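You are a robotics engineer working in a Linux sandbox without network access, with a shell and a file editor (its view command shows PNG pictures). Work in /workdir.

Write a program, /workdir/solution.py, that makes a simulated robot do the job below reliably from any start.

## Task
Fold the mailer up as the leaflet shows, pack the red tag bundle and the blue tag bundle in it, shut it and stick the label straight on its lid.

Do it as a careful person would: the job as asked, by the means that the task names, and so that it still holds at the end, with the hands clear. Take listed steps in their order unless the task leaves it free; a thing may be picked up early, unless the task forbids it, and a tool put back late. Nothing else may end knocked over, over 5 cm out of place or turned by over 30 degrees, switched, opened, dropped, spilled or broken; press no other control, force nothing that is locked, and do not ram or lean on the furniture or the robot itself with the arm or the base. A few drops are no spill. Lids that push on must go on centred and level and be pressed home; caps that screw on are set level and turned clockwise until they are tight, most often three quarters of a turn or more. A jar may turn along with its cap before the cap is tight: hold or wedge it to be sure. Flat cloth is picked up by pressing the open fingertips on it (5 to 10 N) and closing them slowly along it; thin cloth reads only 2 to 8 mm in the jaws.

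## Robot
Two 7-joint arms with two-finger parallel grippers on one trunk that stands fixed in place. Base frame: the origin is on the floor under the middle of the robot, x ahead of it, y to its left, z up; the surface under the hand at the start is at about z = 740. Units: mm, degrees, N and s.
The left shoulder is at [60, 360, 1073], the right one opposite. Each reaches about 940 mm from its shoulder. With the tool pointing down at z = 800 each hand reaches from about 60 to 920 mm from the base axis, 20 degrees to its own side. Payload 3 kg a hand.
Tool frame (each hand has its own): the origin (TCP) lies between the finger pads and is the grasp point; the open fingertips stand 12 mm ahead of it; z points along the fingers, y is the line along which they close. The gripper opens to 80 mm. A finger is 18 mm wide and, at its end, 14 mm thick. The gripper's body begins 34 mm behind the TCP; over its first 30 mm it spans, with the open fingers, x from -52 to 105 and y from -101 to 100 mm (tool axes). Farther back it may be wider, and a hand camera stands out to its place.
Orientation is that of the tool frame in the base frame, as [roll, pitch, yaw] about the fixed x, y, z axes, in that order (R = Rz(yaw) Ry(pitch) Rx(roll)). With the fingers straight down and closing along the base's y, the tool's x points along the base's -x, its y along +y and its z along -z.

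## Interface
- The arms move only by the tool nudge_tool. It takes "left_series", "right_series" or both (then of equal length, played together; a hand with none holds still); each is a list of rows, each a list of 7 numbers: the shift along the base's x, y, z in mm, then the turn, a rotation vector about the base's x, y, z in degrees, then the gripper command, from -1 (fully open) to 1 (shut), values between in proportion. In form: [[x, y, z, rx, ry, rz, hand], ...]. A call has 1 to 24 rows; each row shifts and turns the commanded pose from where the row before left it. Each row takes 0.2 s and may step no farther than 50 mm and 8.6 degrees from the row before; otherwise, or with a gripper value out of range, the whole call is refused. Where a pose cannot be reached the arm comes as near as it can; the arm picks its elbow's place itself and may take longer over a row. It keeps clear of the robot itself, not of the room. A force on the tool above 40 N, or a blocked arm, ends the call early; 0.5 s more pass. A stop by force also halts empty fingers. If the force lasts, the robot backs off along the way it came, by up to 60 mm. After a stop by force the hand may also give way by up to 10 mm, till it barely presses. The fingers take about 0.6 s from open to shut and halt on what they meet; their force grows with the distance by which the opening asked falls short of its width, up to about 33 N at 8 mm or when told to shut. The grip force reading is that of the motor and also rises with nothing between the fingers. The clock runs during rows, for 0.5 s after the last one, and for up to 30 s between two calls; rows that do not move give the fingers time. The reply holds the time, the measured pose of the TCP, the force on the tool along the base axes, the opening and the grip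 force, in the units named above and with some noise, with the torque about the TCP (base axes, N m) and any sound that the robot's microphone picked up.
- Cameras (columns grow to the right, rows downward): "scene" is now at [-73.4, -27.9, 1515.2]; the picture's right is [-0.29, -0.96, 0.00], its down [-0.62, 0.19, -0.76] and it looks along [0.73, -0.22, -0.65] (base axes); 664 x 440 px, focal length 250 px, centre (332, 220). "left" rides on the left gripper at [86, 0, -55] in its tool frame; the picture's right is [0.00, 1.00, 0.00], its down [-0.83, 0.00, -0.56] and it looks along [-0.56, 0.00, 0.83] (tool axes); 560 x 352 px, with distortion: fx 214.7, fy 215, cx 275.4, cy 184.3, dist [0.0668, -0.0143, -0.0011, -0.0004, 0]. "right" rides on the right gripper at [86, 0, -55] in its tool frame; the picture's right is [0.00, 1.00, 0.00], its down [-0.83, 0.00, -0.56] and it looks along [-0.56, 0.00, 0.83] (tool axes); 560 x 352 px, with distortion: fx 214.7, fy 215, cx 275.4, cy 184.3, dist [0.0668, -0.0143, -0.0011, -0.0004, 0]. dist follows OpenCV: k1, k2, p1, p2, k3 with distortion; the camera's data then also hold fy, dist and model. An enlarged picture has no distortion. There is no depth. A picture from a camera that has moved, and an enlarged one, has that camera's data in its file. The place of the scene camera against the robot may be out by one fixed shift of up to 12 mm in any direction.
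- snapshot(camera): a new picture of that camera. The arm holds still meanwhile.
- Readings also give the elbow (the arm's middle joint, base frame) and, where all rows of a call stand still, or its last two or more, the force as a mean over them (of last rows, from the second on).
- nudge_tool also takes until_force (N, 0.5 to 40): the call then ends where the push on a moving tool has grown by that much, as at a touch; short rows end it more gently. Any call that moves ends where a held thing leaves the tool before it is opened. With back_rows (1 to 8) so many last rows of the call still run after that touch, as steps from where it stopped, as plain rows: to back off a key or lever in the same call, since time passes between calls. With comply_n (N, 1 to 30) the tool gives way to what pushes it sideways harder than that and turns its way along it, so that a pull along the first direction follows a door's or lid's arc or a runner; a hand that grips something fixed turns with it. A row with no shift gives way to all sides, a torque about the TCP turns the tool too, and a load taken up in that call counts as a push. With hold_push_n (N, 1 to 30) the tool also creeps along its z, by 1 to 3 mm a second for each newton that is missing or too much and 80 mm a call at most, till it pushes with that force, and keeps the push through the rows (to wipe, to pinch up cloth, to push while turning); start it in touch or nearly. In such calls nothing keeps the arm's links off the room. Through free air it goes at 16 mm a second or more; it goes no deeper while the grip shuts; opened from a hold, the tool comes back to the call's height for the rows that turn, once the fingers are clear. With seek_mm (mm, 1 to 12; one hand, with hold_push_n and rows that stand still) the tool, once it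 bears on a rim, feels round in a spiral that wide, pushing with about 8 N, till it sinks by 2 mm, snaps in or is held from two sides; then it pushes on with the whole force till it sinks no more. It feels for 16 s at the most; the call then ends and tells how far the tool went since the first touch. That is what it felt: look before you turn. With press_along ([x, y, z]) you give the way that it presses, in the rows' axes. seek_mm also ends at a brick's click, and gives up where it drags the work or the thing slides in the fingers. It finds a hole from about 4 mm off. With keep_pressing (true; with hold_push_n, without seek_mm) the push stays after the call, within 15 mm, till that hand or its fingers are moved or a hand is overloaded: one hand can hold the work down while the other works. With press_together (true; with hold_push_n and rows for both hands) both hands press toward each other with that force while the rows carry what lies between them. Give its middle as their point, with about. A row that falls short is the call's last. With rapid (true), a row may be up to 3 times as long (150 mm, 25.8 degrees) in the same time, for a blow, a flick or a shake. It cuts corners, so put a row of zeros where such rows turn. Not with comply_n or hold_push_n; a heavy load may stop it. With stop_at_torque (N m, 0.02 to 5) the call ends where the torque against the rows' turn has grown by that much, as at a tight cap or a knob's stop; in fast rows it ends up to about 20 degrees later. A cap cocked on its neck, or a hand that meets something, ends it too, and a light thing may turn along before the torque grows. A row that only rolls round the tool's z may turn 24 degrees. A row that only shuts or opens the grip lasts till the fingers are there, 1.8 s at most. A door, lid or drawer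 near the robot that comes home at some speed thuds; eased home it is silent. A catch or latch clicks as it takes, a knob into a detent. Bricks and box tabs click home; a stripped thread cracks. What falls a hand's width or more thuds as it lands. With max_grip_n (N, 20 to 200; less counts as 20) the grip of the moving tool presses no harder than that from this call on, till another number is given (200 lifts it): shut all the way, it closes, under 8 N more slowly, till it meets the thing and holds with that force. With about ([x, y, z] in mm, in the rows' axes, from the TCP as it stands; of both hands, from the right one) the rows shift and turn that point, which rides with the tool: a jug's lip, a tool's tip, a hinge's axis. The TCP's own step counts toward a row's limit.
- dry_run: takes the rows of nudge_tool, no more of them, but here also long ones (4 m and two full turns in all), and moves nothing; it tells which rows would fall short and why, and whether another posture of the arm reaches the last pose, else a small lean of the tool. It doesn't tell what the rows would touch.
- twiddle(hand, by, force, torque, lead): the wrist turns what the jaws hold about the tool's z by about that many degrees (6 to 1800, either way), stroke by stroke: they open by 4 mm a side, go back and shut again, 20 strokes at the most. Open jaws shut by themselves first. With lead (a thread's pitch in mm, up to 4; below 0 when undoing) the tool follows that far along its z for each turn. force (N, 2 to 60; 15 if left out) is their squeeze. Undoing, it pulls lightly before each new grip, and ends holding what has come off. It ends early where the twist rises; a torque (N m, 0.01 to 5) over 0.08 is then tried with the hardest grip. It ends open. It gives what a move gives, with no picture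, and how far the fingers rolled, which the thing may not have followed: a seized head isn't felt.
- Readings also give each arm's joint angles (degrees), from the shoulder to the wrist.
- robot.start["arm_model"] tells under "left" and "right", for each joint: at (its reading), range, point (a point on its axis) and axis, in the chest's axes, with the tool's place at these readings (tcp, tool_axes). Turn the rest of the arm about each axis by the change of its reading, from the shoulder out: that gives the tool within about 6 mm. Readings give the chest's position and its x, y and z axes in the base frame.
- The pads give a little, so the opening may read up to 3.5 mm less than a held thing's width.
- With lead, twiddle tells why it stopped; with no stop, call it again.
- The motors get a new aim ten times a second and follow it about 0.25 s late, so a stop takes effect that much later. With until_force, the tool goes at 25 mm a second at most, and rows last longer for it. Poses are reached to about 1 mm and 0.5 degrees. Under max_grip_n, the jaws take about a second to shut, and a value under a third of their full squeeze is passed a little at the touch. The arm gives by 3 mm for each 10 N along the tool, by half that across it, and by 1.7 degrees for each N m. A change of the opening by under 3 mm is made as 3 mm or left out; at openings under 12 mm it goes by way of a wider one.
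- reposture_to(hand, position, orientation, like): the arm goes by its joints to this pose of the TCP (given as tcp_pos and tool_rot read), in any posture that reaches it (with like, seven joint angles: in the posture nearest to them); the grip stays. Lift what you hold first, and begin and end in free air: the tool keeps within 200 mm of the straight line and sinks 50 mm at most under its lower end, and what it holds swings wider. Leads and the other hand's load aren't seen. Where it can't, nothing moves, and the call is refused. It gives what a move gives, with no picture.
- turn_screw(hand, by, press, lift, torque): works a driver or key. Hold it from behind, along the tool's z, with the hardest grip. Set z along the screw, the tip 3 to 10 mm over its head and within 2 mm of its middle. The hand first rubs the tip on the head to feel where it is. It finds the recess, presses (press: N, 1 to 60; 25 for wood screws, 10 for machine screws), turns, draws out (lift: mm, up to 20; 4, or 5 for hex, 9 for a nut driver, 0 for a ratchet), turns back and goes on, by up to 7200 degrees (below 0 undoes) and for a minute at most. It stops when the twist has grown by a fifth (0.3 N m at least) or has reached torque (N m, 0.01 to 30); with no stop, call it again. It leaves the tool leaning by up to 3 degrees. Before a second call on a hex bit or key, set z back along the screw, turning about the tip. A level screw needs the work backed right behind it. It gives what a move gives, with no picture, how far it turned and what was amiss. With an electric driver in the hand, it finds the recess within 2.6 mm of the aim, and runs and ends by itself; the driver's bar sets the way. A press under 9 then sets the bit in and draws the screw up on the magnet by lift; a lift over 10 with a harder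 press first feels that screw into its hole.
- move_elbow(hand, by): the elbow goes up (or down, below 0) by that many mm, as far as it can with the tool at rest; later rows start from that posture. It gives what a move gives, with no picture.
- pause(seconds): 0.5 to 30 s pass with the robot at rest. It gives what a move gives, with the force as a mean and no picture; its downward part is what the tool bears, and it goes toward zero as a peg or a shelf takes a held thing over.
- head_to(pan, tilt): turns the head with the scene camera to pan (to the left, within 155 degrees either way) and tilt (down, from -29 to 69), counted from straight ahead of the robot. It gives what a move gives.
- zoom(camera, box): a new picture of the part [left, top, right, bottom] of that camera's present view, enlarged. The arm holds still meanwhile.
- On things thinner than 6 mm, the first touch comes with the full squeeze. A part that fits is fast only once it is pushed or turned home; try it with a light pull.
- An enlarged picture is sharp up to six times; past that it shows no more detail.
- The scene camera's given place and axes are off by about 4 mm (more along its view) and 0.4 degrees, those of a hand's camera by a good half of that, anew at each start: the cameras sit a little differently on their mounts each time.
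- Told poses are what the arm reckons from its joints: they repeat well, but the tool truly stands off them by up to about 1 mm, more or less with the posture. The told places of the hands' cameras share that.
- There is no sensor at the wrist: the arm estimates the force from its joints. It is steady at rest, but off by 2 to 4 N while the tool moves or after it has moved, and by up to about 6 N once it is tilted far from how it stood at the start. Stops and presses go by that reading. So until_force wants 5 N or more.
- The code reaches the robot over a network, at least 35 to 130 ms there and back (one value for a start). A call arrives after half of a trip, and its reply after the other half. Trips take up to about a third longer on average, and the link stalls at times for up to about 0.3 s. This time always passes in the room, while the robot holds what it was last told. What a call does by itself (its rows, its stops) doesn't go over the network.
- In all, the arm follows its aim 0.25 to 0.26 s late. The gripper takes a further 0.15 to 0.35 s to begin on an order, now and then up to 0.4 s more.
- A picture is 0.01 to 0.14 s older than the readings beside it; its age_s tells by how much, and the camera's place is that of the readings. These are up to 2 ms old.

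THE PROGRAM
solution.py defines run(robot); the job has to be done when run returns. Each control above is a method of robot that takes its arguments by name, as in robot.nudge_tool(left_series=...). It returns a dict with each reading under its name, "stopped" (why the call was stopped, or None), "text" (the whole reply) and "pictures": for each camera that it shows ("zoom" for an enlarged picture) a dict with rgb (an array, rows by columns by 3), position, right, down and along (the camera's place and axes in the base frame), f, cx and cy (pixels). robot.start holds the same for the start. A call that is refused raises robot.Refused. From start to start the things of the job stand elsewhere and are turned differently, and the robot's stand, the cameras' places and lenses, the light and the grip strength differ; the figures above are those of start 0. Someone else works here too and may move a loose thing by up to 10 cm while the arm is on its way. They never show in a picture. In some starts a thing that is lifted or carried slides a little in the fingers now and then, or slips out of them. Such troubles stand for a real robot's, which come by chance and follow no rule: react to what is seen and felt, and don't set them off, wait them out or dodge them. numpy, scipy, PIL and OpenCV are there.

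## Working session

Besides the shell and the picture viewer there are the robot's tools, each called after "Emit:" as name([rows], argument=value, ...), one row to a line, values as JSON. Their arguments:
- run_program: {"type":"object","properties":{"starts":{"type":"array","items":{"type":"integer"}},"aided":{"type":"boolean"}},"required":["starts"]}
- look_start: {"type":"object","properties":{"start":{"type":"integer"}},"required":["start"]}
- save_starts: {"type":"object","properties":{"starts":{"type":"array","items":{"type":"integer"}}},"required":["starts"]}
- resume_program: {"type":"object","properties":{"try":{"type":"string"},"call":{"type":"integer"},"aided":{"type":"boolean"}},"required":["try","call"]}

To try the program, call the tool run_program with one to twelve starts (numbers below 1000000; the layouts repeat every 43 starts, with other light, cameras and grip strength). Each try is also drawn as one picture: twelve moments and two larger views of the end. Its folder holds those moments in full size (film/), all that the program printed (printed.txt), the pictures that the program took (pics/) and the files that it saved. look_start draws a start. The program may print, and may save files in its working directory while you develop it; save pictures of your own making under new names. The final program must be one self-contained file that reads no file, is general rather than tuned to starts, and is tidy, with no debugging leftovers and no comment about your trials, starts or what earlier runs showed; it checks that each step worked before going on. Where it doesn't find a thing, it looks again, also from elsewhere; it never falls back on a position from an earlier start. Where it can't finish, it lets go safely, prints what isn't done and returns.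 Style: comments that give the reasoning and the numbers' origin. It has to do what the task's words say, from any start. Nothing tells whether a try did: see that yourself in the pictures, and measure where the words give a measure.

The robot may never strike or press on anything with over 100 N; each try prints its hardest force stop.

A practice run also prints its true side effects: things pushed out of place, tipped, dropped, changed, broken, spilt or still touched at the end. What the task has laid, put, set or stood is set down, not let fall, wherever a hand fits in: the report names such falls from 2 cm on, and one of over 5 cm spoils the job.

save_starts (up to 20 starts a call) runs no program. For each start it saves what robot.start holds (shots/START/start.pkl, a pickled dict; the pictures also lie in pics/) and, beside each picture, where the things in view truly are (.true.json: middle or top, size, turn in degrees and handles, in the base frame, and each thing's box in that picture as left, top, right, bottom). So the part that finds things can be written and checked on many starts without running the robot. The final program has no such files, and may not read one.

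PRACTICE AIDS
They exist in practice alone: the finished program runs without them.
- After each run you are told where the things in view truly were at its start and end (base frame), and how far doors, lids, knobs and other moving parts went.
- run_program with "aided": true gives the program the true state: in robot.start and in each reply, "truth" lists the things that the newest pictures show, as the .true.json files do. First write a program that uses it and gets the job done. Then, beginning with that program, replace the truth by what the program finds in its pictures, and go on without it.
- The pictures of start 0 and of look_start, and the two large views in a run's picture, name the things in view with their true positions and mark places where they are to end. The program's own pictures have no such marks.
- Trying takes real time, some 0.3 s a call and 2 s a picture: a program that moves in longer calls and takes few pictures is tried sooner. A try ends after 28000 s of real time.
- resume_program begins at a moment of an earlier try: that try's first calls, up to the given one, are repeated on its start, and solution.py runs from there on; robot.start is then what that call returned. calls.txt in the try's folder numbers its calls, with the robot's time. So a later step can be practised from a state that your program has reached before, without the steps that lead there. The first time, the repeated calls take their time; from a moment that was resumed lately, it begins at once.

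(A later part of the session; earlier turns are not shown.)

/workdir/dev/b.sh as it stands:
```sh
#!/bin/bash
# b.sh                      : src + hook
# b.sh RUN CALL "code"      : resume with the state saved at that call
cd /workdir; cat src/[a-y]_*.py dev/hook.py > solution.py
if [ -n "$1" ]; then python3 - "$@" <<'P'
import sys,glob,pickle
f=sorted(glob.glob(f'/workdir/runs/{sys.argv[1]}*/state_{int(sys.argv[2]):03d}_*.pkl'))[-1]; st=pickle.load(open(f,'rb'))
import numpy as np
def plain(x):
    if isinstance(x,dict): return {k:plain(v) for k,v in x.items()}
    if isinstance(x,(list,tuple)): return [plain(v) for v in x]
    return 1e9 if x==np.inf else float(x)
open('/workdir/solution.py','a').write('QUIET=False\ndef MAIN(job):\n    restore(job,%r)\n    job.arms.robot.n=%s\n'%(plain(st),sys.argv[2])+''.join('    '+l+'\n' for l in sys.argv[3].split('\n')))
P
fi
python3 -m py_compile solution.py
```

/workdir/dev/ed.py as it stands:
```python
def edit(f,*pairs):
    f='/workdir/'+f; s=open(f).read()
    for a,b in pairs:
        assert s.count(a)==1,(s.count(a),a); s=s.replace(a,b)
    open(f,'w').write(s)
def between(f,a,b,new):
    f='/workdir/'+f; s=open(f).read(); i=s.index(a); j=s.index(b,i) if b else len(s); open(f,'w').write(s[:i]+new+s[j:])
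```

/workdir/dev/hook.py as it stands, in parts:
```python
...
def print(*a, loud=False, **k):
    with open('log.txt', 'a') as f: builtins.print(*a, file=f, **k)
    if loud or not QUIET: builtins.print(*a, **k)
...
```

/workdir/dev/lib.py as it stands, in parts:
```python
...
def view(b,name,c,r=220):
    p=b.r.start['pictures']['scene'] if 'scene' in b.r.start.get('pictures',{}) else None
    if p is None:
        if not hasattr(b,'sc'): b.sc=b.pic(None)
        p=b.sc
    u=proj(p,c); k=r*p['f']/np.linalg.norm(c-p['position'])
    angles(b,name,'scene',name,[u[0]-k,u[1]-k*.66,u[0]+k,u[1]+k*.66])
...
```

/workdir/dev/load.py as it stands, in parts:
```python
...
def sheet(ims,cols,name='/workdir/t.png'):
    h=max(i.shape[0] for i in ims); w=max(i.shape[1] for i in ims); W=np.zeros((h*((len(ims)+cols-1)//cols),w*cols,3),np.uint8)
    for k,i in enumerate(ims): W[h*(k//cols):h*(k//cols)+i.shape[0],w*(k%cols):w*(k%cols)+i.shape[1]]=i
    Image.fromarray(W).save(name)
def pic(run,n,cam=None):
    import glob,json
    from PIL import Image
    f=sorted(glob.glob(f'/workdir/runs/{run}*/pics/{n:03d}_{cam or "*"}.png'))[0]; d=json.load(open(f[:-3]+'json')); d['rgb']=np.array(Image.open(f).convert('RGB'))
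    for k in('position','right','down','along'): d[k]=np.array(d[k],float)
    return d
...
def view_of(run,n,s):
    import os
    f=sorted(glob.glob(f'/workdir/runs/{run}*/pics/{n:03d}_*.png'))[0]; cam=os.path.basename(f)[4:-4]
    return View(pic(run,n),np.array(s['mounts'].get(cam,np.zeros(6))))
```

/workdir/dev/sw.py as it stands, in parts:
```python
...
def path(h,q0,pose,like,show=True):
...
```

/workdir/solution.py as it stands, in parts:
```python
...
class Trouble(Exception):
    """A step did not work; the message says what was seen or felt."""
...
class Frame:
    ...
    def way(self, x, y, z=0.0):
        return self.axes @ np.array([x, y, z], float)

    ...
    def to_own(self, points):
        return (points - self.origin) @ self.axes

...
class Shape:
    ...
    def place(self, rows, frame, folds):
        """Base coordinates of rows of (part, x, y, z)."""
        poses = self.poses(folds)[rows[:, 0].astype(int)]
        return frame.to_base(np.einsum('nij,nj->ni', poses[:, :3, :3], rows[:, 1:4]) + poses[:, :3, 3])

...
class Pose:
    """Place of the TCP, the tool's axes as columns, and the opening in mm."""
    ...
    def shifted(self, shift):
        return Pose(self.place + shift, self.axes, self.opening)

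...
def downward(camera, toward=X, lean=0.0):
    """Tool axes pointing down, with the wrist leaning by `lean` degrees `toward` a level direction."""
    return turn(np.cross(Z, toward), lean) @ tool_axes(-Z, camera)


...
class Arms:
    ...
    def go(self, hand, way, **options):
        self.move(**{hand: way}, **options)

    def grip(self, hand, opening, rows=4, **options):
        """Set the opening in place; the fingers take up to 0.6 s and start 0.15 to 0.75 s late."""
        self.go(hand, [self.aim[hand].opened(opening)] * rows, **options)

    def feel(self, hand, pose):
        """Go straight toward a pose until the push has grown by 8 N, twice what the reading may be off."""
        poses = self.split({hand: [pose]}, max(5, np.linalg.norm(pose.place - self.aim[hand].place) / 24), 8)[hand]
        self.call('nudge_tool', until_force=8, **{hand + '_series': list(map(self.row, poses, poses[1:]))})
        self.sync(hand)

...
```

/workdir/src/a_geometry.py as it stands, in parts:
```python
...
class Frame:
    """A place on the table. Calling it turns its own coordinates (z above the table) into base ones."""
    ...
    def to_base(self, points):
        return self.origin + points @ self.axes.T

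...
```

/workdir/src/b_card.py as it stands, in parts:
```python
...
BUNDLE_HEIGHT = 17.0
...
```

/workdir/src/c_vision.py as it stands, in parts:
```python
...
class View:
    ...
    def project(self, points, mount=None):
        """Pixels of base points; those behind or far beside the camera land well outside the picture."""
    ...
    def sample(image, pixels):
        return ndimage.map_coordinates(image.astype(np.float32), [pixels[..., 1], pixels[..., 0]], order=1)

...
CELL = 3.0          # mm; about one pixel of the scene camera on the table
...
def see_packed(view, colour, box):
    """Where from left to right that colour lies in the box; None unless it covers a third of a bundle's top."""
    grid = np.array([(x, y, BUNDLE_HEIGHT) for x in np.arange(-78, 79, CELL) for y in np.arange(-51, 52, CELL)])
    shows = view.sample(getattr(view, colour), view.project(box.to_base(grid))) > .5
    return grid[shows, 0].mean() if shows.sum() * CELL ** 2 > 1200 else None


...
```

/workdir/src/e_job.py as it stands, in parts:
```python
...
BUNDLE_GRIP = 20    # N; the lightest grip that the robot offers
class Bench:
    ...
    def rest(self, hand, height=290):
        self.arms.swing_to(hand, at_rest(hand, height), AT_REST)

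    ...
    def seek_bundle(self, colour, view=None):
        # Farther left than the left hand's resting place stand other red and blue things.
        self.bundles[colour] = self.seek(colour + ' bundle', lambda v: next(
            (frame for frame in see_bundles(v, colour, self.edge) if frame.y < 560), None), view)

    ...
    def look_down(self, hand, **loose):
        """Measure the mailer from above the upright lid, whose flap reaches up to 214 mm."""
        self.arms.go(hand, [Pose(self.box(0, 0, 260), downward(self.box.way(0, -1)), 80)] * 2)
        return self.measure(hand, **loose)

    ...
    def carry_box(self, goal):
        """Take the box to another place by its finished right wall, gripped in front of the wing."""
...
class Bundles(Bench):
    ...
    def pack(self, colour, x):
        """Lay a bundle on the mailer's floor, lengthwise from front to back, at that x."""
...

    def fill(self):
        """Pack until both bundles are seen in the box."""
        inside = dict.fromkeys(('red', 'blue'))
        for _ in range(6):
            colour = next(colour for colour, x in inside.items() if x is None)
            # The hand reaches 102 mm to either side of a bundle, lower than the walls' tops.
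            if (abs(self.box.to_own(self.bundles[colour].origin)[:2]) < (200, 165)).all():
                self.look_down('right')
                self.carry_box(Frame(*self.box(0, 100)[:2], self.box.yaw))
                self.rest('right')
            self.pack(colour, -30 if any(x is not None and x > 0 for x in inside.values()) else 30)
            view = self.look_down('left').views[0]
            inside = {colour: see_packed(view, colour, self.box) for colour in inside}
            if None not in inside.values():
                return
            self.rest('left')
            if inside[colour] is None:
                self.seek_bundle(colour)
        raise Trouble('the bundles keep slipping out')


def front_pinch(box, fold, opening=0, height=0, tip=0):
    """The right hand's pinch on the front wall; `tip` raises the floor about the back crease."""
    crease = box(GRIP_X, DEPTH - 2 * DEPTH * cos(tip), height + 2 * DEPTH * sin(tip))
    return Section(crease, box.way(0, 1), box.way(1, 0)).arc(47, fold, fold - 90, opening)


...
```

Emit:
resume_program(try="runs/196_start79", call=234, aided=true)

```text
start 79: the program ran to its end; ended at 519 s after 4 calls; force stops 0; side effects: none; picture: runs/198_start79/film.png
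truly, at the start (base frame, mm): mailer middle [616.0, -176.0, 741.0], turned -109.0 degrees; red tag bundle middle [647.0, 236.0, 748.0], turned -16.0 degrees; mailer inside top [620.0, -177.0, 743.0], turned -109.0 degrees; blue tag bundle middle [697.0, 64.0, 748.0], turned -164.0 degrees; label middle [563.0, -539.0, 815.0], turned -69.0 degrees; head plate middle [640.0, 397.0, 758.0], turned 0.0 degrees; mailer left inner wall middle [674.0, -5.0, 741.0], turned to 0.0 degrees (shut 90.0, open 0.0); mailer right front ear middle [504.0, -252.0, 741.0], turned to -0.0 degrees (shut 90.0, open 0.0); mailer left wall top middle [664.0, -35.0, 741.0], turned to 0.0 degrees (shut 90.0, open 0.0); plate rest middle [640.0, 436.0, 746.0], turned -90.0 degrees; mailer left front ear middle [574.0, -47.0, 741.0], turned to -0.0 degrees (shut 90.0, open 0.0); mailer right outer wall middle [578.0, -286.0, 741.0], turned to -0.0 degrees (shut 90.0, open 0.0); mailer right wall top middle [568.0, -317.0, 741.0], turned to 0.0 degrees (shut 90.0, open 0.0); mailer right inner wall middle [558.0, -346.0, 741.0], turned to 0.0 degrees (shut 90.0, open 0.0); mailer left outer wall middle [653.0, -65.0, 741.0], turned to -0.0 degrees (shut 90.0, open 0.0); mailer front wall middle [538.0, -149.0, 741.0], turned to 0.0 degrees (shut 90.0, open 0.0)
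truly, at the end (base frame, mm): mailer middle [599.0, -53.0, 741.0], turned -108.0 degrees; red tag bundle middle [485.0, 492.0, 748.0], turned -90.0 degrees; mailer inside top [602.0, -54.0, 743.0], turned -108.0 degrees; blue tag bundle middle [485.0, 379.0, 748.0], turned 90.0 degrees; mailer tuck flap middle [649.0, -69.0, 918.0], turned to 58.2 degrees (shut 90.0, open 0.0); mailer left lid wing middle [662.0, 8.0, 854.0], turned to 88.1 degrees (shut 90.0, open 0.0); mailer left wall top middle [625.0, 28.0, 798.0], turned to 90.5 degrees (shut 90.0, open 0.0); mailer right lid wing middle [615.0, -139.0, 854.0], turned to 89.6 degrees (shut 90.0, open 0.0); mailer lid middle [658.0, -72.0, 850.0], turned to -10.9 degrees (shut 90.0, open 0.0); mailer left outer wall middle [626.0, 31.0, 770.0], turned to 89.5 degrees (shut 90.0, open 0.0); mailer left inner wall middle [624.0, 24.0, 770.0], turned to 88.8 degrees (shut 90.0, open 0.0); mailer left front ear middle [596.0, 37.0, 769.0], turned to 89.5 degrees (shut 90.0, open 0.0); mailer right wall top middle [573.0, -134.0, 799.0], turned to 89.4 degrees (shut 90.0, open 0.0); mailer front wall middle [547.0, -37.0, 770.0], turned to 89.5 degrees (shut 90.0, open 0.0); mailer back wall middle [650.0, -70.0, 770.0], turned to 90.9 degrees (shut 90.0, open 0.0); mailer right inner wall middle [574.0, -131.0, 771.0], turned to 89.9 degrees (shut 90.0, open 0.0)
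truly, parts that move: mailer left inner wall turns from 90 (shut) to 0 (open) degrees: 0 at the start, 0 to 88.8 on the way, 88.8 at the end; mailer right front ear turns from 90 (shut) to 0 (open) degrees: -0 at the start, -0 to -0 on the way, -0 at the end; mailer left wall top turns from 90 (shut) to 0 (open) degrees: 0 at the start, 0 to 90.5 on the way, 90.5 at the end; mailer left front ear turns from 90 (shut) to 0 (open) degrees: -0 at the start, -0 to 89.5 on the way, 89.5 at the end; mailer right outer wall turns from 90 (shut) to 0 (open) degrees: -0 at the start, -0 to 89.5 on the way, 89.5 at the end; mailer right wall top turns from 90 (shut) to 0 (open) degrees: 0 at the start, 0 to 89.4 on the way, 89.4 at the end; mailer right inner wall turns from 90 (shut) to 0 (open) degrees: 0 at the start, 0 to 89.9 on the way, 89.9 at the end; mailer left outer wall turns from 90 (shut) to 0 (open) degrees: -0 at the start, -0 to 89.7 on the way, 89.5 at the end
  > at [-95.9  -0.6 174.2] LLW=88 L=-11 RLW=90 TF=58 @1.3,2.7,0.3
```

Emit:
resume_program(try="runs/196_start79", call=235, aided=true)

```text
start 79: the program ran to its end; ended at 523 s after 4 calls; force stops 0; side effects: none; picture: runs/199_start79/film.png
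truly, at the start (base frame, mm): mailer middle [616.0, -176.0, 741.0], turned -109.0 degrees; red tag bundle middle [647.0, 236.0, 748.0], turned -16.0 degrees; mailer inside top [620.0, -177.0, 743.0], turned -109.0 degrees; blue tag bundle middle [697.0, 64.0, 748.0], turned -164.0 degrees; label middle [563.0, -539.0, 815.0], turned -69.0 degrees; head plate middle [640.0, 397.0, 758.0], turned 0.0 degrees; mailer left inner wall middle [674.0, -5.0, 741.0], turned to 0.0 degrees (shut 90.0, open 0.0); mailer right front ear middle [504.0, -252.0, 741.0], turned to -0.0 degrees (shut 90.0, open 0.0); mailer left wall top middle [664.0, -35.0, 741.0], turned to 0.0 degrees (shut 90.0, open 0.0); plate rest middle [640.0, 436.0, 746.0], turned -90.0 degrees; mailer left front ear middle [574.0, -47.0, 741.0], turned to -0.0 degrees (shut 90.0, open 0.0); mailer right outer wall middle [578.0, -286.0, 741.0], turned to -0.0 degrees (shut 90.0, open 0.0); mailer right wall top middle [568.0, -317.0, 741.0], turned to 0.0 degrees (shut 90.0, open 0.0); mailer right inner wall middle [558.0, -346.0, 741.0], turned to 0.0 degrees (shut 90.0, open 0.0); mailer left outer wall middle [653.0, -65.0, 741.0], turned to -0.0 degrees (shut 90.0, open 0.0); mailer front wall middle [538.0, -149.0, 741.0], turned to 0.0 degrees (shut 90.0, open 0.0)
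truly, at the end (base frame, mm): mailer middle [599.0, -53.0, 741.0], turned -108.0 degrees; red tag bundle middle [485.0, 492.0, 748.0], turned -90.0 degrees; mailer inside top [602.0, -54.0, 743.0], turned -108.0 degrees; blue tag bundle middle [485.0, 379.0, 748.0], turned 90.0 degrees; label middle [563.0, -539.0, 815.0], turned -69.0 degrees; mailer left lid wing middle [662.0, 8.0, 854.0], turned to 88.1 degrees (shut 90.0, open 0.0); mailer tuck flap middle [649.0, -69.0, 918.0], turned to 58.2 degrees (shut 90.0, open 0.0); mailer left wall top middle [625.0, 28.0, 798.0], turned to 90.5 degrees (shut 90.0, open 0.0); mailer lid middle [658.0, -72.0, 850.0], turned to -10.9 degrees (shut 90.0, open 0.0); mailer left outer wall middle [626.0, 31.0, 770.0], turned to 89.5 degrees (shut 90.0, open 0.0); mailer left inner wall middle [624.0, 24.0, 770.0], turned to 88.8 degrees (shut 90.0, open 0.0); mailer front wall middle [547.0, -37.0, 770.0], turned to 89.5 degrees (shut 90.0, open 0.0); mailer back wall middle [650.0, -70.0, 770.0], turned to 90.9 degrees (shut 90.0, open 0.0); mailer right lid wing middle [615.0, -139.0, 854.0], turned to 89.6 degrees (shut 90.0, open 0.0); mailer right wall top middle [573.0, -134.0, 799.0], turned to 89.4 degrees (shut 90.0, open 0.0); mailer right inner wall middle [574.0, -131.0, 771.0], turned to 89.9 degrees (shut 90.0, open 0.0)
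truly, parts that move: mailer left inner wall turns from 90 (shut) to 0 (open) degrees: 0 at the start, 0 to 88.8 on the way, 88.8 at the end; mailer right front ear turns from 90 (shut) to 0 (open) degrees: -0 at the start, -0 to -0 on the way, -0 at the end; mailer left wall top turns from 90 (shut) to 0 (open) degrees: 0 at the start, 0 to 90.5 on the way, 90.5 at the end; mailer left front ear turns from 90 (shut) to 0 (open) degrees: -0 at the start, -0 to 89.5 on the way, 89.5 at the end; mailer right outer wall turns from 90 (shut) to 0 (open) degrees: -0 at the start, -0 to 89.5 on the way, 89.5 at the end; mailer right wall top turns from 90 (shut) to 0 (open) degrees: 0 at the start, 0 to 89.4 on the way, 89.4 at the end; mailer right inner wall turns from 90 (shut) to 0 (open) degrees: 0 at the start, 0 to 89.9 on the way, 89.9 at the end; mailer left outer wall turns from 90 (shut) to 0 (open) degrees: -0 at the start, -0 to 89.5 on the way, 89.5 at the end
  > at [-95.5  -0.1 173.9] LLW=88 L=-11 RLW=90 TF=58 @1.3,2.7,0.3
```

Emit:
resume_program(try="runs/196_start79", call=240, aided=true)

```text
start 79: the program ran to its end; ended at 531 s after 4 calls; force stops 0; side effects: none; picture: runs/200_start79/film.png
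truly, at the start (base frame, mm): mailer middle [616.0, -176.0, 741.0], turned -109.0 degrees; red tag bundle middle [647.0, 236.0, 748.0], turned -16.0 degrees; mailer inside top [620.0, -177.0, 743.0], turned -109.0 degrees; blue tag bundle middle [697.0, 64.0, 748.0], turned -164.0 degrees; label middle [563.0, -539.0, 815.0], turned -69.0 degrees; head plate middle [640.0, 397.0, 758.0], turned 0.0 degrees; mailer left inner wall middle [674.0, -5.0, 741.0], turned to 0.0 degrees (shut 90.0, open 0.0); mailer right front ear middle [504.0, -252.0, 741.0], turned to -0.0 degrees (shut 90.0, open 0.0); mailer left wall top middle [664.0, -35.0, 741.0], turned to 0.0 degrees (shut 90.0, open 0.0); plate rest middle [640.0, 436.0, 746.0], turned -90.0 degrees; mailer left front ear middle [574.0, -47.0, 741.0], turned to -0.0 degrees (shut 90.0, open 0.0); mailer right outer wall middle [578.0, -286.0, 741.0], turned to -0.0 degrees (shut 90.0, open 0.0); mailer right wall top middle [568.0, -317.0, 741.0], turned to 0.0 degrees (shut 90.0, open 0.0); mailer right inner wall middle [558.0, -346.0, 741.0], turned to 0.0 degrees (shut 90.0, open 0.0); mailer left outer wall middle [653.0, -65.0, 741.0], turned to -0.0 degrees (shut 90.0, open 0.0); mailer front wall middle [538.0, -149.0, 741.0], turned to 0.0 degrees (shut 90.0, open 0.0)
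truly, at the end (base frame, mm): mailer middle [599.0, -53.0, 741.0], turned -108.0 degrees; red tag bundle middle [485.0, 492.0, 748.0], turned -90.0 degrees; mailer inside top [602.0, -54.0, 743.0], turned -108.0 degrees; blue tag bundle middle [485.0, 379.0, 748.0], turned 90.0 degrees; label middle [563.0, -539.0, 815.0], turned -69.0 degrees; hole punch middle [585.0, 570.0, 770.0], turned -90.0 degrees; stripper plate middle [640.0, 475.0, 756.0], turned 0.0 degrees; plate rest middle [640.0, 436.0, 746.0], turned -90.0 degrees; punch block middle [675.0, 570.0, 762.0], turned -90.0 degrees; head plate middle [640.0, 397.0, 758.0], turned 0.0 degrees; punch base middle [676.0, 775.0, 801.0], turned -90.0 degrees; mailer right lid wing middle [615.0, -139.0, 854.0], turned to 89.6 degrees (shut 90.0, open 0.0); label feeder middle [601.0, -524.0, 777.0], turned -69.0 degrees; mailer right wall top middle [573.0, -134.0, 799.0], turned to 89.4 degrees (shut 90.0, open 0.0); mailer right outer wall middle [571.0, -137.0, 770.0], turned to 89.5 degrees (shut 90.0, open 0.0); mailer right front ear middle [543.0, -125.0, 769.0], turned to 89.5 degrees (shut 90.0, open 0.0)
truly, parts that move: mailer left inner wall turns from 90 (shut) to 0 (open) degrees: 0 at the start, 0 to 88.8 on the way, 88.8 at the end; mailer right front ear turns from 90 (shut) to 0 (open) degrees: -0 at the start, -0 to 89.5 on the way, 89.5 at the end; mailer left wall top turns from 90 (shut) to 0 (open) degrees: 0 at the start, 0 to 90.5 on the way, 90.5 at the end; mailer left front ear turns from 90 (shut) to 0 (open) degrees: -0 at the start, -0 to 89.5 on the way, 89.5 at the end; mailer right outer wall turns from 90 (shut) to 0 (open) degrees: -0 at the start, -0 to 89.5 on the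 way, 89.5 at the end; mailer right wall top turns from 90 (shut) to 0 (open) degrees: 0 at the start, 0 to 89.4 on the way, 89.4 at the end; mailer right inner wall turns from 90 (shut) to 0 (open) degrees: 0 at the start, 0 to 0 on the way, 0 at the end; mailer left outer wall turns from 90 (shut) to 0 (open) degrees: -0 at the start, -0 to 89.5 on the way, 89.5 at the end
  > at [-511.2 -284.8   57.6] RLW=90 TF=58 @1.3,2.7,0.3
```

```bash
cd /workdir; dev/b.sh 196_start79 297 "global QUIET; QUIET=True
job.set_wings()
folds_line(job,'a')
job.wing('left', 55, job.folds['lid'])
folds_line(job,'b')
go_on(job,'shut')
summary(job)"
```

```text
(no output)
```

Emit:
resume_program(try="runs/196_start79", call=297, aided=true)

```text
start 79: the program ran to its end; ended at 819 s after 89 calls; force stops 0; side effects: blue tag bundle was let fall 5 cm into its place; picture: runs/201_start79/film.png
truly, at the start (base frame, mm): mailer middle [616.0, -176.0, 741.0], turned -109.0 degrees; red tag bundle middle [647.0, 236.0, 748.0], turned -16.0 degrees; mailer inside top [620.0, -177.0, 743.0], turned -109.0 degrees; blue tag bundle middle [697.0, 64.0, 748.0], turned -164.0 degrees; label middle [563.0, -539.0, 815.0], turned -69.0 degrees; head plate middle [640.0, 397.0, 758.0], turned 0.0 degrees; mailer left inner wall middle [674.0, -5.0, 741.0], turned to 0.0 degrees (shut 90.0, open 0.0); mailer right front ear middle [504.0, -252.0, 741.0], turned to -0.0 degrees (shut 90.0, open 0.0); mailer left wall top middle [664.0, -35.0, 741.0], turned to 0.0 degrees (shut 90.0, open 0.0); plate rest middle [640.0, 436.0, 746.0], turned -90.0 degrees; mailer left front ear middle [574.0, -47.0, 741.0], turned to -0.0 degrees (shut 90.0, open 0.0); mailer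 right outer wall middle [578.0, -286.0, 741.0], turned to -0.0 degrees (shut 90.0, open 0.0); mailer right wall top middle [568.0, -317.0, 741.0], turned to 0.0 degrees (shut 90.0, open 0.0); mailer right inner wall middle [558.0, -346.0, 741.0], turned to 0.0 degrees (shut 90.0, open 0.0); mailer left outer wall middle [653.0, -65.0, 741.0], turned to -0.0 degrees (shut 90.0, open 0.0); mailer front wall middle [538.0, -149.0, 741.0], turned to 0.0 degrees (shut 90.0, open 0.0)
truly, at the end (base frame, mm): mailer middle [577.0, -47.0, 741.0], turned -109.0 degrees; red tag bundle middle [488.0, 485.0, 748.0], turned -87.0 degrees; blue tag bundle middle [577.0, -32.0, 751.0], turned 161.0 degrees; label middle [569.0, -66.0, 807.0], turned -112.0 degrees; hole punch middle [585.0, 570.0, 770.0], turned -90.0 degrees; hole punch middle [630.0, 570.0, 770.0], turned -90.0 degrees; stripper plate middle [640.0, 475.0, 756.0], turned 0.0 degrees; label feeder middle [601.0, -524.0, 777.0], turned -69.0 degrees; head plate middle [640.0, 397.0, 758.0], turned 0.0 degrees; plate rest middle [640.0, 436.0, 746.0], turned -90.0 degrees; hole punch middle [675.0, 570.0, 770.0], turned -90.0 degrees; mailer right wall top middle [549.0, -127.0, 799.0], turned to 88.7 degrees (shut 90.0, open 0.0); punch block middle [675.0, 570.0, 762.0], turned -90.0 degrees; stop pin middle [720.0, 570.0, 788.0], turned -90.0 degrees; mailer right lid wing middle [551.0, -119.0, 784.0], turned to 89.4 degrees (shut 90.0, open 0.0); mailer right outer wall middle [548.0, -130.0, 770.0], turned to 89.5 degrees (shut 90.0, open 0.0)
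truly, parts that move: mailer left inner wall turns from 90 (shut) to 0 (open) degrees: 0 at the start, 0 to 88.8 on the way, 88.8 at the end; mailer right front ear turns from 90 (shut) to 0 (open) degrees: -0 at the start, -0 to 89.5 on the way, 89.5 at the end; mailer left wall top turns from 90 (shut) to 0 (open) degrees: 0 at the start, 0 to 90.5 on the way, 90.5 at the end; mailer left front ear turns from 90 (shut) to 0 (open) degrees: -0 at the start, -0 to 89.6 on the way, 89.5 at the end; mailer right outer wall turns from 90 (shut) to 0 (open) degrees: -0 at the start, -0 to 89.7 on the way, 89.5 at the end; mailer right wall top turns from 90 (shut) to 0 (open) degrees: 0 at the start, 0 to 89.5 on the way, 88.7 at the end; mailer right inner wall turns from 90 (shut) to 0 (open) degrees: 0 at the start, 0 to 91 on the way, 90.6 at the end; mailer left outer wall turns from 90 (shut) to 0 (open) degrees: -0 at the start, -0 to 90 on the way, 89.5 at the end
TROUBLE 383 the label does not lie straight in its place [('go_on', 1854), ('smooth_label', 1712)]
left [-451.9 -271.2  289.7] [ 1.2 -2.1  0.7] 79.9 [-16. -18.   1. 145.   1.  54. -16.]
right [340.    7.1 289.7] [ 0.  -0.8  0. ] 55.8 [ -4. -21.   2. 147.   1.  54.  -2.]
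```

```bash
cd /workdir; cat runs/201_start79/log.txt | cut -c1-220 | head -40; sed -n 236,256p runs/196_start79/calls.txt | tr '\n' ';'; echo; sed -n 236,256p runs/201_start79/calls.txt | tr '\n' ';'
```

```text
  301 measure r err -0.1,0.9,0.4 n294 b0.00 RW~89 LW~88 L~-16 | BW=91 FW=89 LIW=89 LLW=88 LOW=90 LWT=90 L=-12 RIW=90 RLW=90 RWT=89 TF=57
302 put_back
302 set_wings
  > a [-464.8 -264.2  290.4] LLW=88 L=-12 RLW=90 TF=57 @-0.1,0.9,0.4
312 wing l
  > b [-183.4   62.3  315. ] LLW=88 L=-12 RLW=90 TF=57 @23.7,1.6,-5.6
  319 measure r err -0.1,0.7,0.5 n278 b0.00 RW~87 LW~87 L~-15 | BW=91 FW=89 LIW=89 LLW=88 LOW=90 LWT=90 L=-12 RIW=90 RLW=90 RWT=89 TF=57
322 carry_box
  324 measure r err -0.2,1.3,-0.1 n351 b0.00 RW~88 LW~86 L~-15 | BW=91 FW=89 LIW=89 LLW=88 LWT=90 L=-12 RIW=91 RLW=90 ROW=90 RWT=89 TF=57
325 put_back
325 set_wings
  328 unmoved r True
329 anchor
341 shut 90
  345 find_label 0.9,-0.6,-0.5
355 take_label q [ -58.    8.   36.  142. -136.   27.    7.] elbow (-490, 348)
  358 measure l err 0.6,0.2,-0.1 n323 b0.00  | BW=89 FW=89 LIW=89 LLW=89 LWT=90 L=84 RFE=90 RLW=90 ROW=90 RWT=89 TF=95
  359 sight_label (2.8, 0.9) turned 0.0 n52 [-32.   4.  52. 141.  62.  40. -31.] [ 154. -341. 1385.]
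  362 unmoved r True
362 bring_label
369 stick_label
  372 measure r err -0.0,-0.1,0.2 n201 b0.00  | BW=91 FW=89 LIW=89 LLW=89 LOW=90 LWT=90 L=82 RFE=90 RLW=89 ROW=90 RWT=89 TF=97
  382 measure r err 0.8,0.6,0.3 n195 b0.00  | BW=89 FW=89 LIW=89 LLW=89 LOW=90 LWT=90 L=84 RFE=90 RLW=89 ROW=90 RWT=89 TF=94
TROUBLE 383 the label does not lie straight in its place [('go_on', 1854), ('smooth_label', 1712)]
left [-451.9 -271.2  289.7] [ 1.2 -2.1  0.7] 79.9 [-16. -18.   1. 145.   1.  54. -16.]
right [340.    7.1 289.7] [ 0.  -0.8  0. ] 55.8 [ -4. -21.   2. 147.   1.  54.  -2.]
BW=89 L=84 RFE=90 RLW=89 ROW=90 RWT=89 TF=94
RLW=89 ROW=90 RWT=89
RLW=89 ROW=90 RWT=89
236 525.2 s reposture_to;237 528.4 s nudge_tool;238 528.5 s snapshot;239 530.0 s nudge_tool;240 530.1 s snapshot;241 532.0 s nudge_tool;242 535.0 s nudge_tool;243 537.7 s nudge_tool;244 540.7 s nudge_tool;245 540.9 s snapshot;246 545.8 s nudge_tool;247 546.7 s nudge_tool;248 546.8 s snapshot;249 548.1 s nudge_tool;250 548.2 s snapshot;251 550.2 s nudge_tool;252 553.6 s nudge_tool;253 555.0 s nudge_tool;254 556.9 s nudge_tool;255 558.9 s nudge_tool;256 560.2 s nudge_tool;
236 525.2 s reposture_to;237 528.4 s nudge_tool;238 528.5 s snapshot;239 530.0 s nudge_tool;240 530.4 s snapshot;241 532.2 s nudge_tool;242 535.1 s nudge_tool;243 536.6 s nudge_tool;244 539.6 s nudge_tool;245 539.8 s snapshot;246 544.8 s nudge_tool;247 545.6 s nudge_tool;248 545.7 s snapshot;249 547.0 s nudge_tool;250 547.1 s snapshot;251 549.1 s nudge_tool;252 552.5 s nudge_tool;253 553.9 s nudge_tool;254 556.0 s nudge_tool;255 558.0 s nudge_tool;256 559.3 s nudge_tool;
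```

View /workdir/runs/201_start79/film.png

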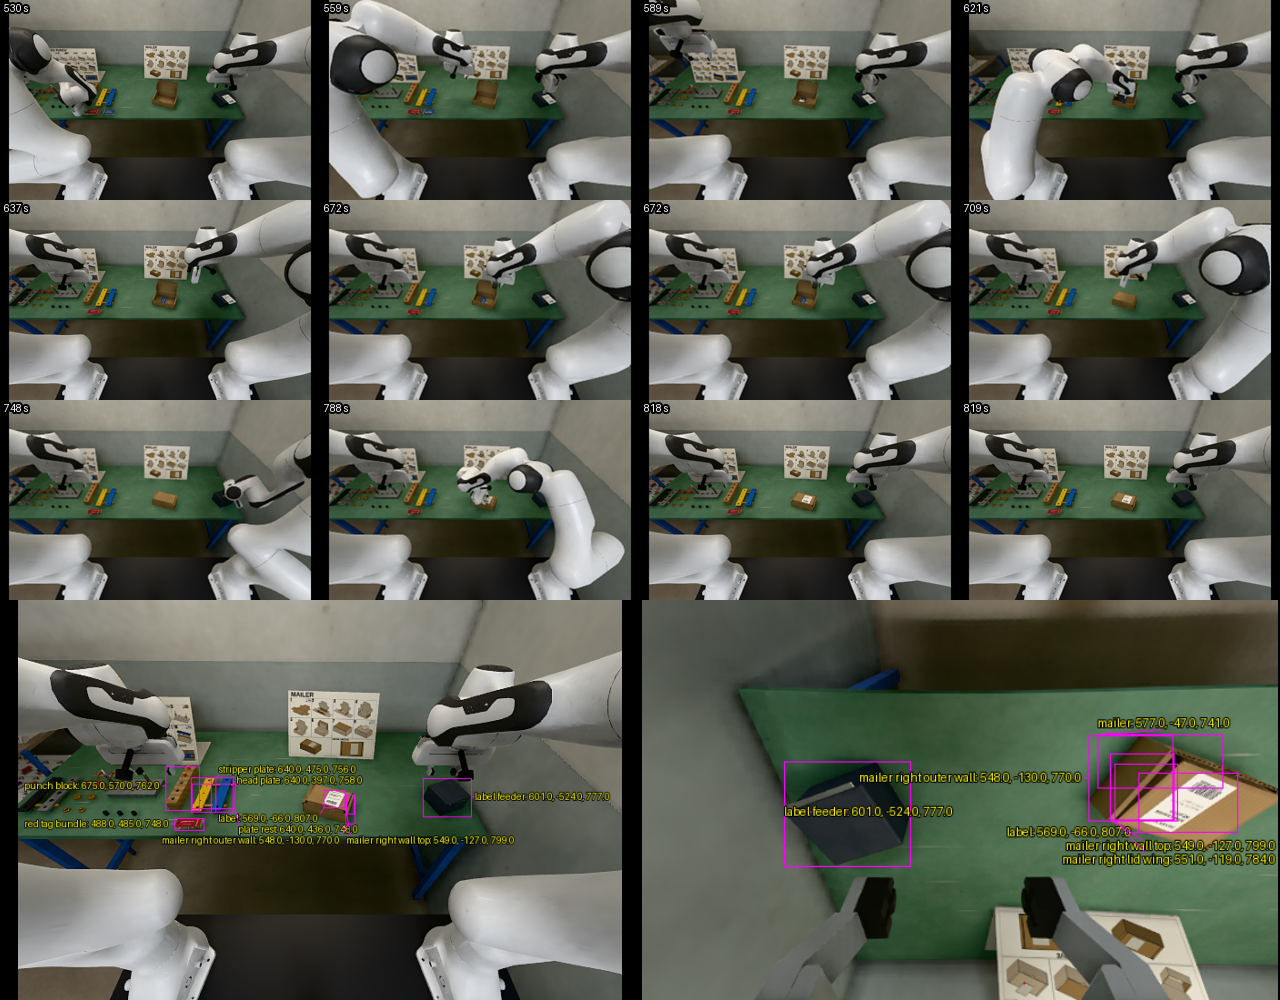

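```bash
cd /workdir; ls -d runs/*/ | wc -l; ls runs/*/log.txt | wc -l; for f in runs/*/log.txt; do awk -v f=$f '/take_bundle/{t=$1; c=$3} /left hand\): the held thing left/{n=substr($1,2); if (n-t<16 && t>0) print f, c, (t>100?"pack":"park"), "call+" n-t, $2,$3}' $f; done; grep -l "fall" runs/*/printed.txt | head
```

```text
236
127
runs/127_start26/log.txt r park call+1 ['stopped in
runs/137_start33/log.txt r park call+1 ['stopped in
runs/137_start6/log.txt b pack call+1 ['stopped in
runs/137_start9/log.txt r pack call+1 ['stopped in
runs/141_start25/log.txt b park call+1 ['stopped in
runs/141_start33/log.txt r park call+1 ['stopped in
runs/141_start33/log.txt b park call+1 ['stopped in
runs/141_start41/log.txt b park call+1 ['stopped in
runs/151_start33/log.txt r park call+1 ['stopped in
runs/151_start41/log.txt r pack call+1 ['stopped in
runs/153_start22/log.txt r park call+1 ['stopped in
runs/156_start35/log.txt r park call+1 ['stopped in
runs/156_start35/log.txt r park call+1 ['stopped in
runs/156_start35/log.txt r pack call+1 ['stopped in
runs/162_start40/log.txt r pack call+1 row 8
runs/162_start42/log.txt r park call+1 row 10
runs/196_start73/log.txt r park call+1 row 5
runs/196_start79/log.txt b pack call+1 row 6
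runs/049_start22/printed.txt
```

```bash
cd /workdir; cat > /tmp/a.py <<'E'
exec(open('/workdir/dev/load.py').read())
import os,pickle,json
def packed(view,colour,box):
    grid = np.array([(x, y, BUNDLE_HEIGHT+2.5) for x in np.arange(-78, 79, CELL) for y in np.arange(-51, 52, 1.5)])
    shows = view.sample(getattr(view, colour), view.project(box.to_base(grid))) > .5
    g=grid[shows]
    return (round(g[:,0].mean()), np.percentile(g[:,1],2), np.percentile(g[:,1],98), round(shows.sum()*4.5)) if shows.sum()>50 else None
for f in sorted(glob.glob('/workdir/runs/*/state_*_fill.pkl')):
    d=os.path.dirname(f)
    if not glob.glob(d+'/pics/*.png'): continue
    s=pickle.load(open(f,'rb')); box=Frame(*s['box']); want=np.array(s['aim']['left'][0])
    best=None
    for j in sorted(glob.glob(d+'/pics/*_left.json')):
        p=np.array(json.load(open(j))['position'])
        if abs(np.linalg.norm(p-want)-102)<4 and abs(p[2]-1055)<4: best=j
    if not best: continue
    v=view_of(os.path.basename(d),int(os.path.basename(best)[:3]),s)
    print(os.path.basename(d),[packed(v,c,box) for c in('red','blue')])
E
python3 /tmp/a.py 2>&1 | sed 's/np.float64//g'
```

```text
151_start18 [(28, (-37.5), (48.30000000000007), 2660), (-30, (-37.5), (48.0), 2637)]
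151_start41 [(29, (-38.519999999999996), (49.5), 2776), (-28, (-38.37), (48.0), 2799)]
151_start8 [(29, (-37.5), (46.5), 2655), (-31, (-37.5), (47.940000000000055), 2714)]
153_start14 [(30, (-39.0), (49.5), 3100), (-28, (-39.0), (49.5), 2880)]
153_start17 [(31, (-37.5), (49.5), 2714), (-29, (-36.0), (49.5), 2763)]
153_start22 [(30, (-39.0), (49.5), 2894), (-28, (-39.0), (49.5), 2718)]
154_start3 [(29, (-37.5), (48.0), 2434), (-30, (-39.0), (46.5), 2768)]
156_start23 [(30, (-37.5), (48.0), 2704), (-29, (-37.5), (48.0), 2848)]
156_start33 [(31, (-37.5), (48.0), 2754), (-29, (-39.0), (49.5), 2812)]
156_start35 [(31, (-39.0), (48.0), 2637), (-26, (-39.0), (49.5), 2889)]
156_start37 [(29, (-37.5), (46.5), 2574), (-28, (-39.0), (49.5), 2714)]
162_start12 [(30, (-39.0), (48.0), 2848), (-28, (-37.5), (48.360000000000014), 2650)]
162_start16 [(32, (-39.0), (49.5), 2655), (-26, (-39.0), (48.0), 2840)]
162_start27 [(29, (-33.0), (46.5), 2318), (-29, (-37.5), (49.5), 2740)]
162_start40 [(29, (-39.0), (49.5), 2848), (-30, (-39.0), (49.5), 2840)]
162_start42 [(30, (-38.13), (49.5), 2835), (-28, (-37.68), (48.18000000000001), 2678)]
170_start49 [(30, (-37.5), (49.5), 2745), (-29, (-37.5), (46.5), 2646)]
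175_start56 [(29, (-37.5), (48.0), 2804), (-29, (-22.5), (46.5), 2246)]
175_start63 [(32, (-39.0), (46.5), 2403), (-29, (-37.5), (48.0), 2646)]
175_start66 [(30, (-37.5), (48.0), 2907), (-29, (-39.0), (49.5), 2804)]
175_start72 [(31, (-39.0), (48.0), 2992), (-27, (-37.5), (48.0), 2714)]
175_start80 [(28, (-39.0), (48.0), 2776), (-30, (-37.5), (46.5), 2804)]
196_start30 [(28, (-37.5), (48.0), 2700), (-30, (-37.5), (49.5), 2966)]
196_start73 [(31, (-39.0), (48.87000000000006), 2799), (-28, (-39.0), (48.0), 2709)]
196_start78 [(30, (-39.0), (49.5), 3118), (-27, (-39.0), (49.5), 2790)]
196_start79 [(29, (-37.5), (48.0), 2718), (-31, (-37.5), (48.0), 2808)]
```

```bash
cd /workdir; cat > /tmp/e.py <<'E'
exec(open('/workdir/dev/ed.py').read())
edit('src/c_vision.py',('''    """Where from left to right that colour lies in the box; None unless it covers a third of a bundle's top."""
''','''    """That colour's middle x and foremost y in the box; None unless it covers a third of a bundle's top."""
'''),("""    return grid[shows, 0].mean() if shows.sum() * CELL ** 2 > 1200 else None
""","""    return (grid[shows, 0].mean(), np.percentile(grid[shows, 1], 2)) if shows.sum() * CELL ** 2 > 1200 else None
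"""))
s=open('src/e_job.py').read()
a=s.index("    def fill(self):"); b=s.index("def front_pinch(")
s=s[:a]+'''    def shift_back(self, x):
        """Grip a bundle that lies against the front wall, at that x, and take it to the back wall."""
        arms = self.arms
        at = lambda y, z, opening: Pose(self.box(x, y, z), downward(self.box.way(0, -1)), opening)
        arms.go('left', [at(-50, 230, 48), at(-34, 90, 48), at(-34, 90, 48)])
        arms.feel('left', at(-34, 26, 48))
        arms.grip('left', 0, 5, max_grip_n=BUNDLE_GRIP)
        arms.go('left', [arms.aim['left'].shifted(self.box.way(0, 13, 1))] * 2, step=3)
        arms.grip('left', 45)
        arms.go('left', [at(-27, 90, 45), at(-50, 230, 45)], max_grip_n=200)

    def make_room(self, colour):
        """The hand reaches 102 mm to either side of a bundle, lower than the walls' tops."""
        if (abs(self.box.to_own(self.bundles[colour].origin)[:2]) < (200, 165)).all():
            self.look_down('right')
            self.carry_box(Frame(*self.box(0, 100)[:2], self.box.yaw))
            self.rest('right')

    def fill(self):
        """Pack until both bundles are seen in the box, clear of the tuck flap's way down the front wall."""
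        inside, colour = {}, 'red'
        for _ in range(8):
            if colour:
                self.make_room(colour)
                self.pack(colour, -30 if any(x > 0 for x, _ in inside.values()) else 30)
            view, packed = self.look_down('left').views[0], colour
            inside = {colour: place for colour in self.bundles if (place := see_packed(view, colour, self.box))}
            colour = next((colour for colour in self.bundles if colour not in inside), None)
            if colour:
                self.rest('left')
                if packed not in inside:
                    self.seek_bundle(colour)
                continue
            x, front = min(inside.values(), key=lambda place: place[1])
            if front > -44:     # against the back wall a bundle ends at -39; the flap takes up from -53 to -50
                return
            self.shift_back(x)
        raise Trouble('the bundles do not get to their places in the box')


'''+s[b:]
open('src/e_job.py','w').write(s)
E
python3 /tmp/e.py; dev/b.sh 196_start79 297 "job.rest('left')
job.fill()
go_on(job,'shut')
summary(job)"; sed -i 's/^QUIET=False$/QUIET=True/' solution.py
```

```text
(no output)
```

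Emit:
resume_program(try="runs/196_start79", call=297, aided=true)

```text
start 79: the program ran to its end; ended at 840 s after 109 calls; force stops 0; side effects: blue tag bundle was let fall 5 cm into its place; picture: runs/202_start79/film.png
truly, at the start (base frame, mm): mailer middle [616.0, -176.0, 741.0], turned -109.0 degrees; red tag bundle middle [647.0, 236.0, 748.0], turned -16.0 degrees; mailer inside top [620.0, -177.0, 743.0], turned -109.0 degrees; blue tag bundle middle [697.0, 64.0, 748.0], turned -164.0 degrees; label middle [563.0, -539.0, 815.0], turned -69.0 degrees; head plate middle [640.0, 397.0, 758.0], turned 0.0 degrees; mailer left inner wall middle [674.0, -5.0, 741.0], turned to 0.0 degrees (shut 90.0, open 0.0); mailer right front ear middle [504.0, -252.0, 741.0], turned to -0.0 degrees (shut 90.0, open 0.0); mailer left wall top middle [664.0, -35.0, 741.0], turned to 0.0 degrees (shut 90.0, open 0.0); plate rest middle [640.0, 436.0, 746.0], turned -90.0 degrees; mailer left front ear middle [574.0, -47.0, 741.0], turned to -0.0 degrees (shut 90.0, open 0.0); mailer right outer wall middle [578.0, -286.0, 741.0], turned to -0.0 degrees (shut 90.0, open 0.0); mailer right wall top middle [568.0, -317.0, 741.0], turned to 0.0 degrees (shut 90.0, open 0.0); mailer right inner wall middle [558.0, -346.0, 741.0], turned to 0.0 degrees (shut 90.0, open 0.0); mailer left outer wall middle [653.0, -65.0, 741.0], turned to -0.0 degrees (shut 90.0, open 0.0); mailer front wall middle [538.0, -149.0, 741.0], turned to 0.0 degrees (shut 90.0, open 0.0)
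truly, at the end (base frame, mm): label middle [587.0, -529.0, 816.0], turned -68.0 degrees; hole punch middle [585.0, 570.0, 770.0], turned -90.0 degrees; hole punch middle [630.0, 570.0, 770.0], turned -90.0 degrees; stripper plate middle [640.0, 475.0, 756.0], turned 0.0 degrees; label feeder middle [601.0, -524.0, 777.0], turned -69.0 degrees; head plate middle [640.0, 397.0, 758.0], turned 0.0 degrees; plate rest middle [640.0, 436.0, 746.0], turned -90.0 degrees; hole punch middle [675.0, 570.0, 770.0], turned -90.0 degrees; mailer right wall top middle [576.0, -138.0, 799.0], turned to 89.3 degrees (shut 90.0, open 0.0); punch block middle [675.0, 570.0, 762.0], turned -90.0 degrees; stop pin middle [720.0, 570.0, 788.0], turned -90.0 degrees; mailer right outer wall middle [575.0, -141.0, 770.0], turned to 89.5 degrees (shut 90.0, open 0.0); mailer right lid wing middle [580.0, -130.0, 776.0], turned to 89.6 degrees (shut 90.0, open 0.0); stop pin middle [765.0, 570.0, 788.0], turned -90.0 degrees; mailer lid middle [600.0, -56.0, 797.0], turned to 91.4 degrees (shut 90.0, open 0.0); mailer tuck flap middle [550.0, -42.0, 770.0], turned to 88.1 degrees (shut 90.0, open 0.0)
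truly, parts that move: mailer left inner wall turns from 90 (shut) to 0 (open) degrees: 0 at the start, 0 to 88.8 on the way, 88.8 at the end; mailer right front ear turns from 90 (shut) to 0 (open) degrees: -0 at the start, -0 to -0 on the way, -0 at the end; mailer left wall top turns from 90 (shut) to 0 (open) degrees: 0 at the start, 0 to 90.5 on the way, 90.5 at the end; mailer left front ear turns from 90 (shut) to 0 (open) degrees: -0 at the start, -0 to 89.5 on the way, 89.5 at the end; mailer right outer wall turns from 90 (shut) to 0 (open) degrees: -0 at the start, -0 to 89.5 on the way, 89.5 at the end; mailer right wall top turns from 90 (shut) to 0 (open) degrees: 0 at the start, 0 to 89.4 on the way, 89.3 at the end; mailer right inner wall turns from 90 (shut) to 0 (open) degrees: 0 at the start, 0 to 90 on the way, 90 at the end; mailer left outer wall turns from 90 (shut) to 0 (open) degrees: -0 at the start, -0 to 89.5 on the way, 89.5 at the end
TROUBLE 403 the label is nowhere to be seen [('go_on', 1873), ('take_label', 1641), ('find_label', 1634), ('seek_label', 753), ('seek', 745)]
left [-471.7 -269.1  290. ] [ 1.  -1.6 -0.3] 79.5 [-14. -18.  -1. 145.  -0.  54. -15.]
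right [336.8 -39.1 289.8] [1.3 0.7 1.7] 79.9 [ -3. -21.   2. 148.   1.  54.  -2.]
```

```bash
cd /workdir; cat runs/202_start79/log.txt | cut -c1-200 | tail -22; sed -n 360,404p runs/202_start79/calls.txt | tr '\n' ';'; ls runs/202_start79/pics/*.png | tail -16
```

```text
317 pack r
  319 measure l err 1.1,0.1,-0.1 n274 b0.00  | BW=91 FW=89 LIW=89 LLW=88 LOW=90 LWT=90 L=-12 RIW=90 RLW=90 RWT=89 TF=57
   !321 row 13 (left hand): F changed by as much as was asked; the commanded pose now lies on the row's line, as far along as the tool got
  327 measure l err 1.0,0.6,0.0 n238 b0.00  | BW=91 FW=89 LIW=89 LLW=88 LOW=90 LWT=90 L=-12 RIW=90 RLW=90 RWT=89 TF=57
   !329 row 13 (left hand): F changed by as much as was asked; the commanded pose now lies on the row's line, as far along as the tool got
  335 measure l err 0.9,0.4,0.1 n238 b0.00  | BW=91 FW=89 LIW=89 LLW=88 LOW=90 LWT=90 L=-12 RIW=90 RLW=90 RWT=89 TF=57
   !337 row 13 (left hand): F changed by as much as was asked; the commanded pose now lies on the row's line, as far along as the tool got
  343 measure l err 0.7,0.1,-0.2 n252 b0.00  | BW=91 FW=89 LIW=89 LLW=88 LOW=90 LWT=90 L=-12 RIW=90 RLW=90 RWT=89 TF=57
343 fill
  347 measure r err -0.4,1.1,-0.3 n316 b0.00 RW~89 LW~87 L~-14 | BW=91 FW=89 LIW=89 LLW=88 LOW=90 LWT=90 L=-12 RIW=90 RLW=90 RWT=89 TF=57
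348 put_back
348 set_wings
  351 unmoved r True
352 anchor
364 shut 90
  368 find_label 1.1,-0.7,-0.5
TROUBLE 403 the label is nowhere to be seen [('go_on', 1873), ('take_label', 1641), ('find_label', 1634), ('seek_label', 753), ('seek', 745)]
left [-471.7 -269.1  290. ] [ 1.  -1.6 -0.3] 79.5 [-14. -18.  -1. 145.  -0.  54. -15.]
right [336.8 -39.1 289.8] [1.3 0.7 1.7] 79.9 [ -3. -21.   2. 148.   1.  54.  -2.]
L=91 RLW=90 ROW=90 RWT=89 TF=88
L=91 RLW=90 ROW=90 RWT=89 TF=88
L=91 RLW=90 ROW=90 RWT=89 TF=88
360 748.7 s nudge_tool;361 750.2 s nudge_tool;362 753.1 s reposture_to;363 755.0 s nudge_tool;364 755.1 s snapshot;365 757.6 s reposture_to;366 760.9 s nudge_tool;367 761.0 s snapshot;368 765.8 s reposture_to;369 770.1 s reposture_to;370 770.2 s snapshot;371 771.5 s nudge_tool;372 774.9 s nudge_tool;373 780.4 s nudge_tool;374 785.8 s nudge_tool;375 788.9 s nudge_tool;376 791.9 s nudge_tool;377 793.4 s nudge_tool;378 793.5 s snapshot;379 797.5 s reposture_to;380 800.8 s nudge_tool;381 800.9 s snapshot;382 805.7 s reposture_to;383 807.2 s reposture_to;384 808.6 s reposture_to;385 809.8 s head_to;386 809.9 s snapshot;387 810.1 s zoom;388 813.0 s reposture_to;389 816.0 s nudge_tool;390 816.1 s snapshot;391 818.6 s reposture_to;392 821.6 s reposture_to;393 824.7 s nudge_tool;394 824.8 s snapshot;395 827.6 s reposture_to;396 829.8 s reposture_to;397 832.0 s nudge_tool;398 832.1 s snapshot;399 833.5 s reposture_to;400 835.8 s reposture_to;401 836.8 s nudge_tool;402 837.0 s snapshot;403 838.0 s reposture_to;404 839.6 s snapshot;runs/202_start79/pics/402_right.png
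runs/202_start79/pics/406_right.png
runs/202_start79/pics/420_right.png
runs/202_start79/pics/423_right.png
runs/202_start79/pics/426_right.png
runs/202_start79/pics/435_right.png
runs/202_start79/pics/438_right.png
runs/202_start79/pics/443_scene.png
runs/202_start79/pics/444_zoom.png
runs/202_start79/pics/447_left.png
runs/202_start79/pics/451_right.png
runs/202_start79/pics/455_left.png
runs/202_start79/pics/459_right.png
runs/202_start79/pics/461_scene.png
runs/202_start79/pics/462_left.png
runs/202_start79/pics/463_right.png
```

```bash
cd /workdir; cat > /tmp/a.py <<'E'
exec(open('/workdir/dev/load.py').read())
R='202_start79'
sheet([pic(R,n)['rgb'] for n in (423,426,435,438)]+[pic(R,n)['rgb'] for n in (373,402)] if 0 else [pic(R,n)['rgb'] for n in (423,426,435,438)],2)
E
python3 /tmp/a.py
```

```text
(no output)
```

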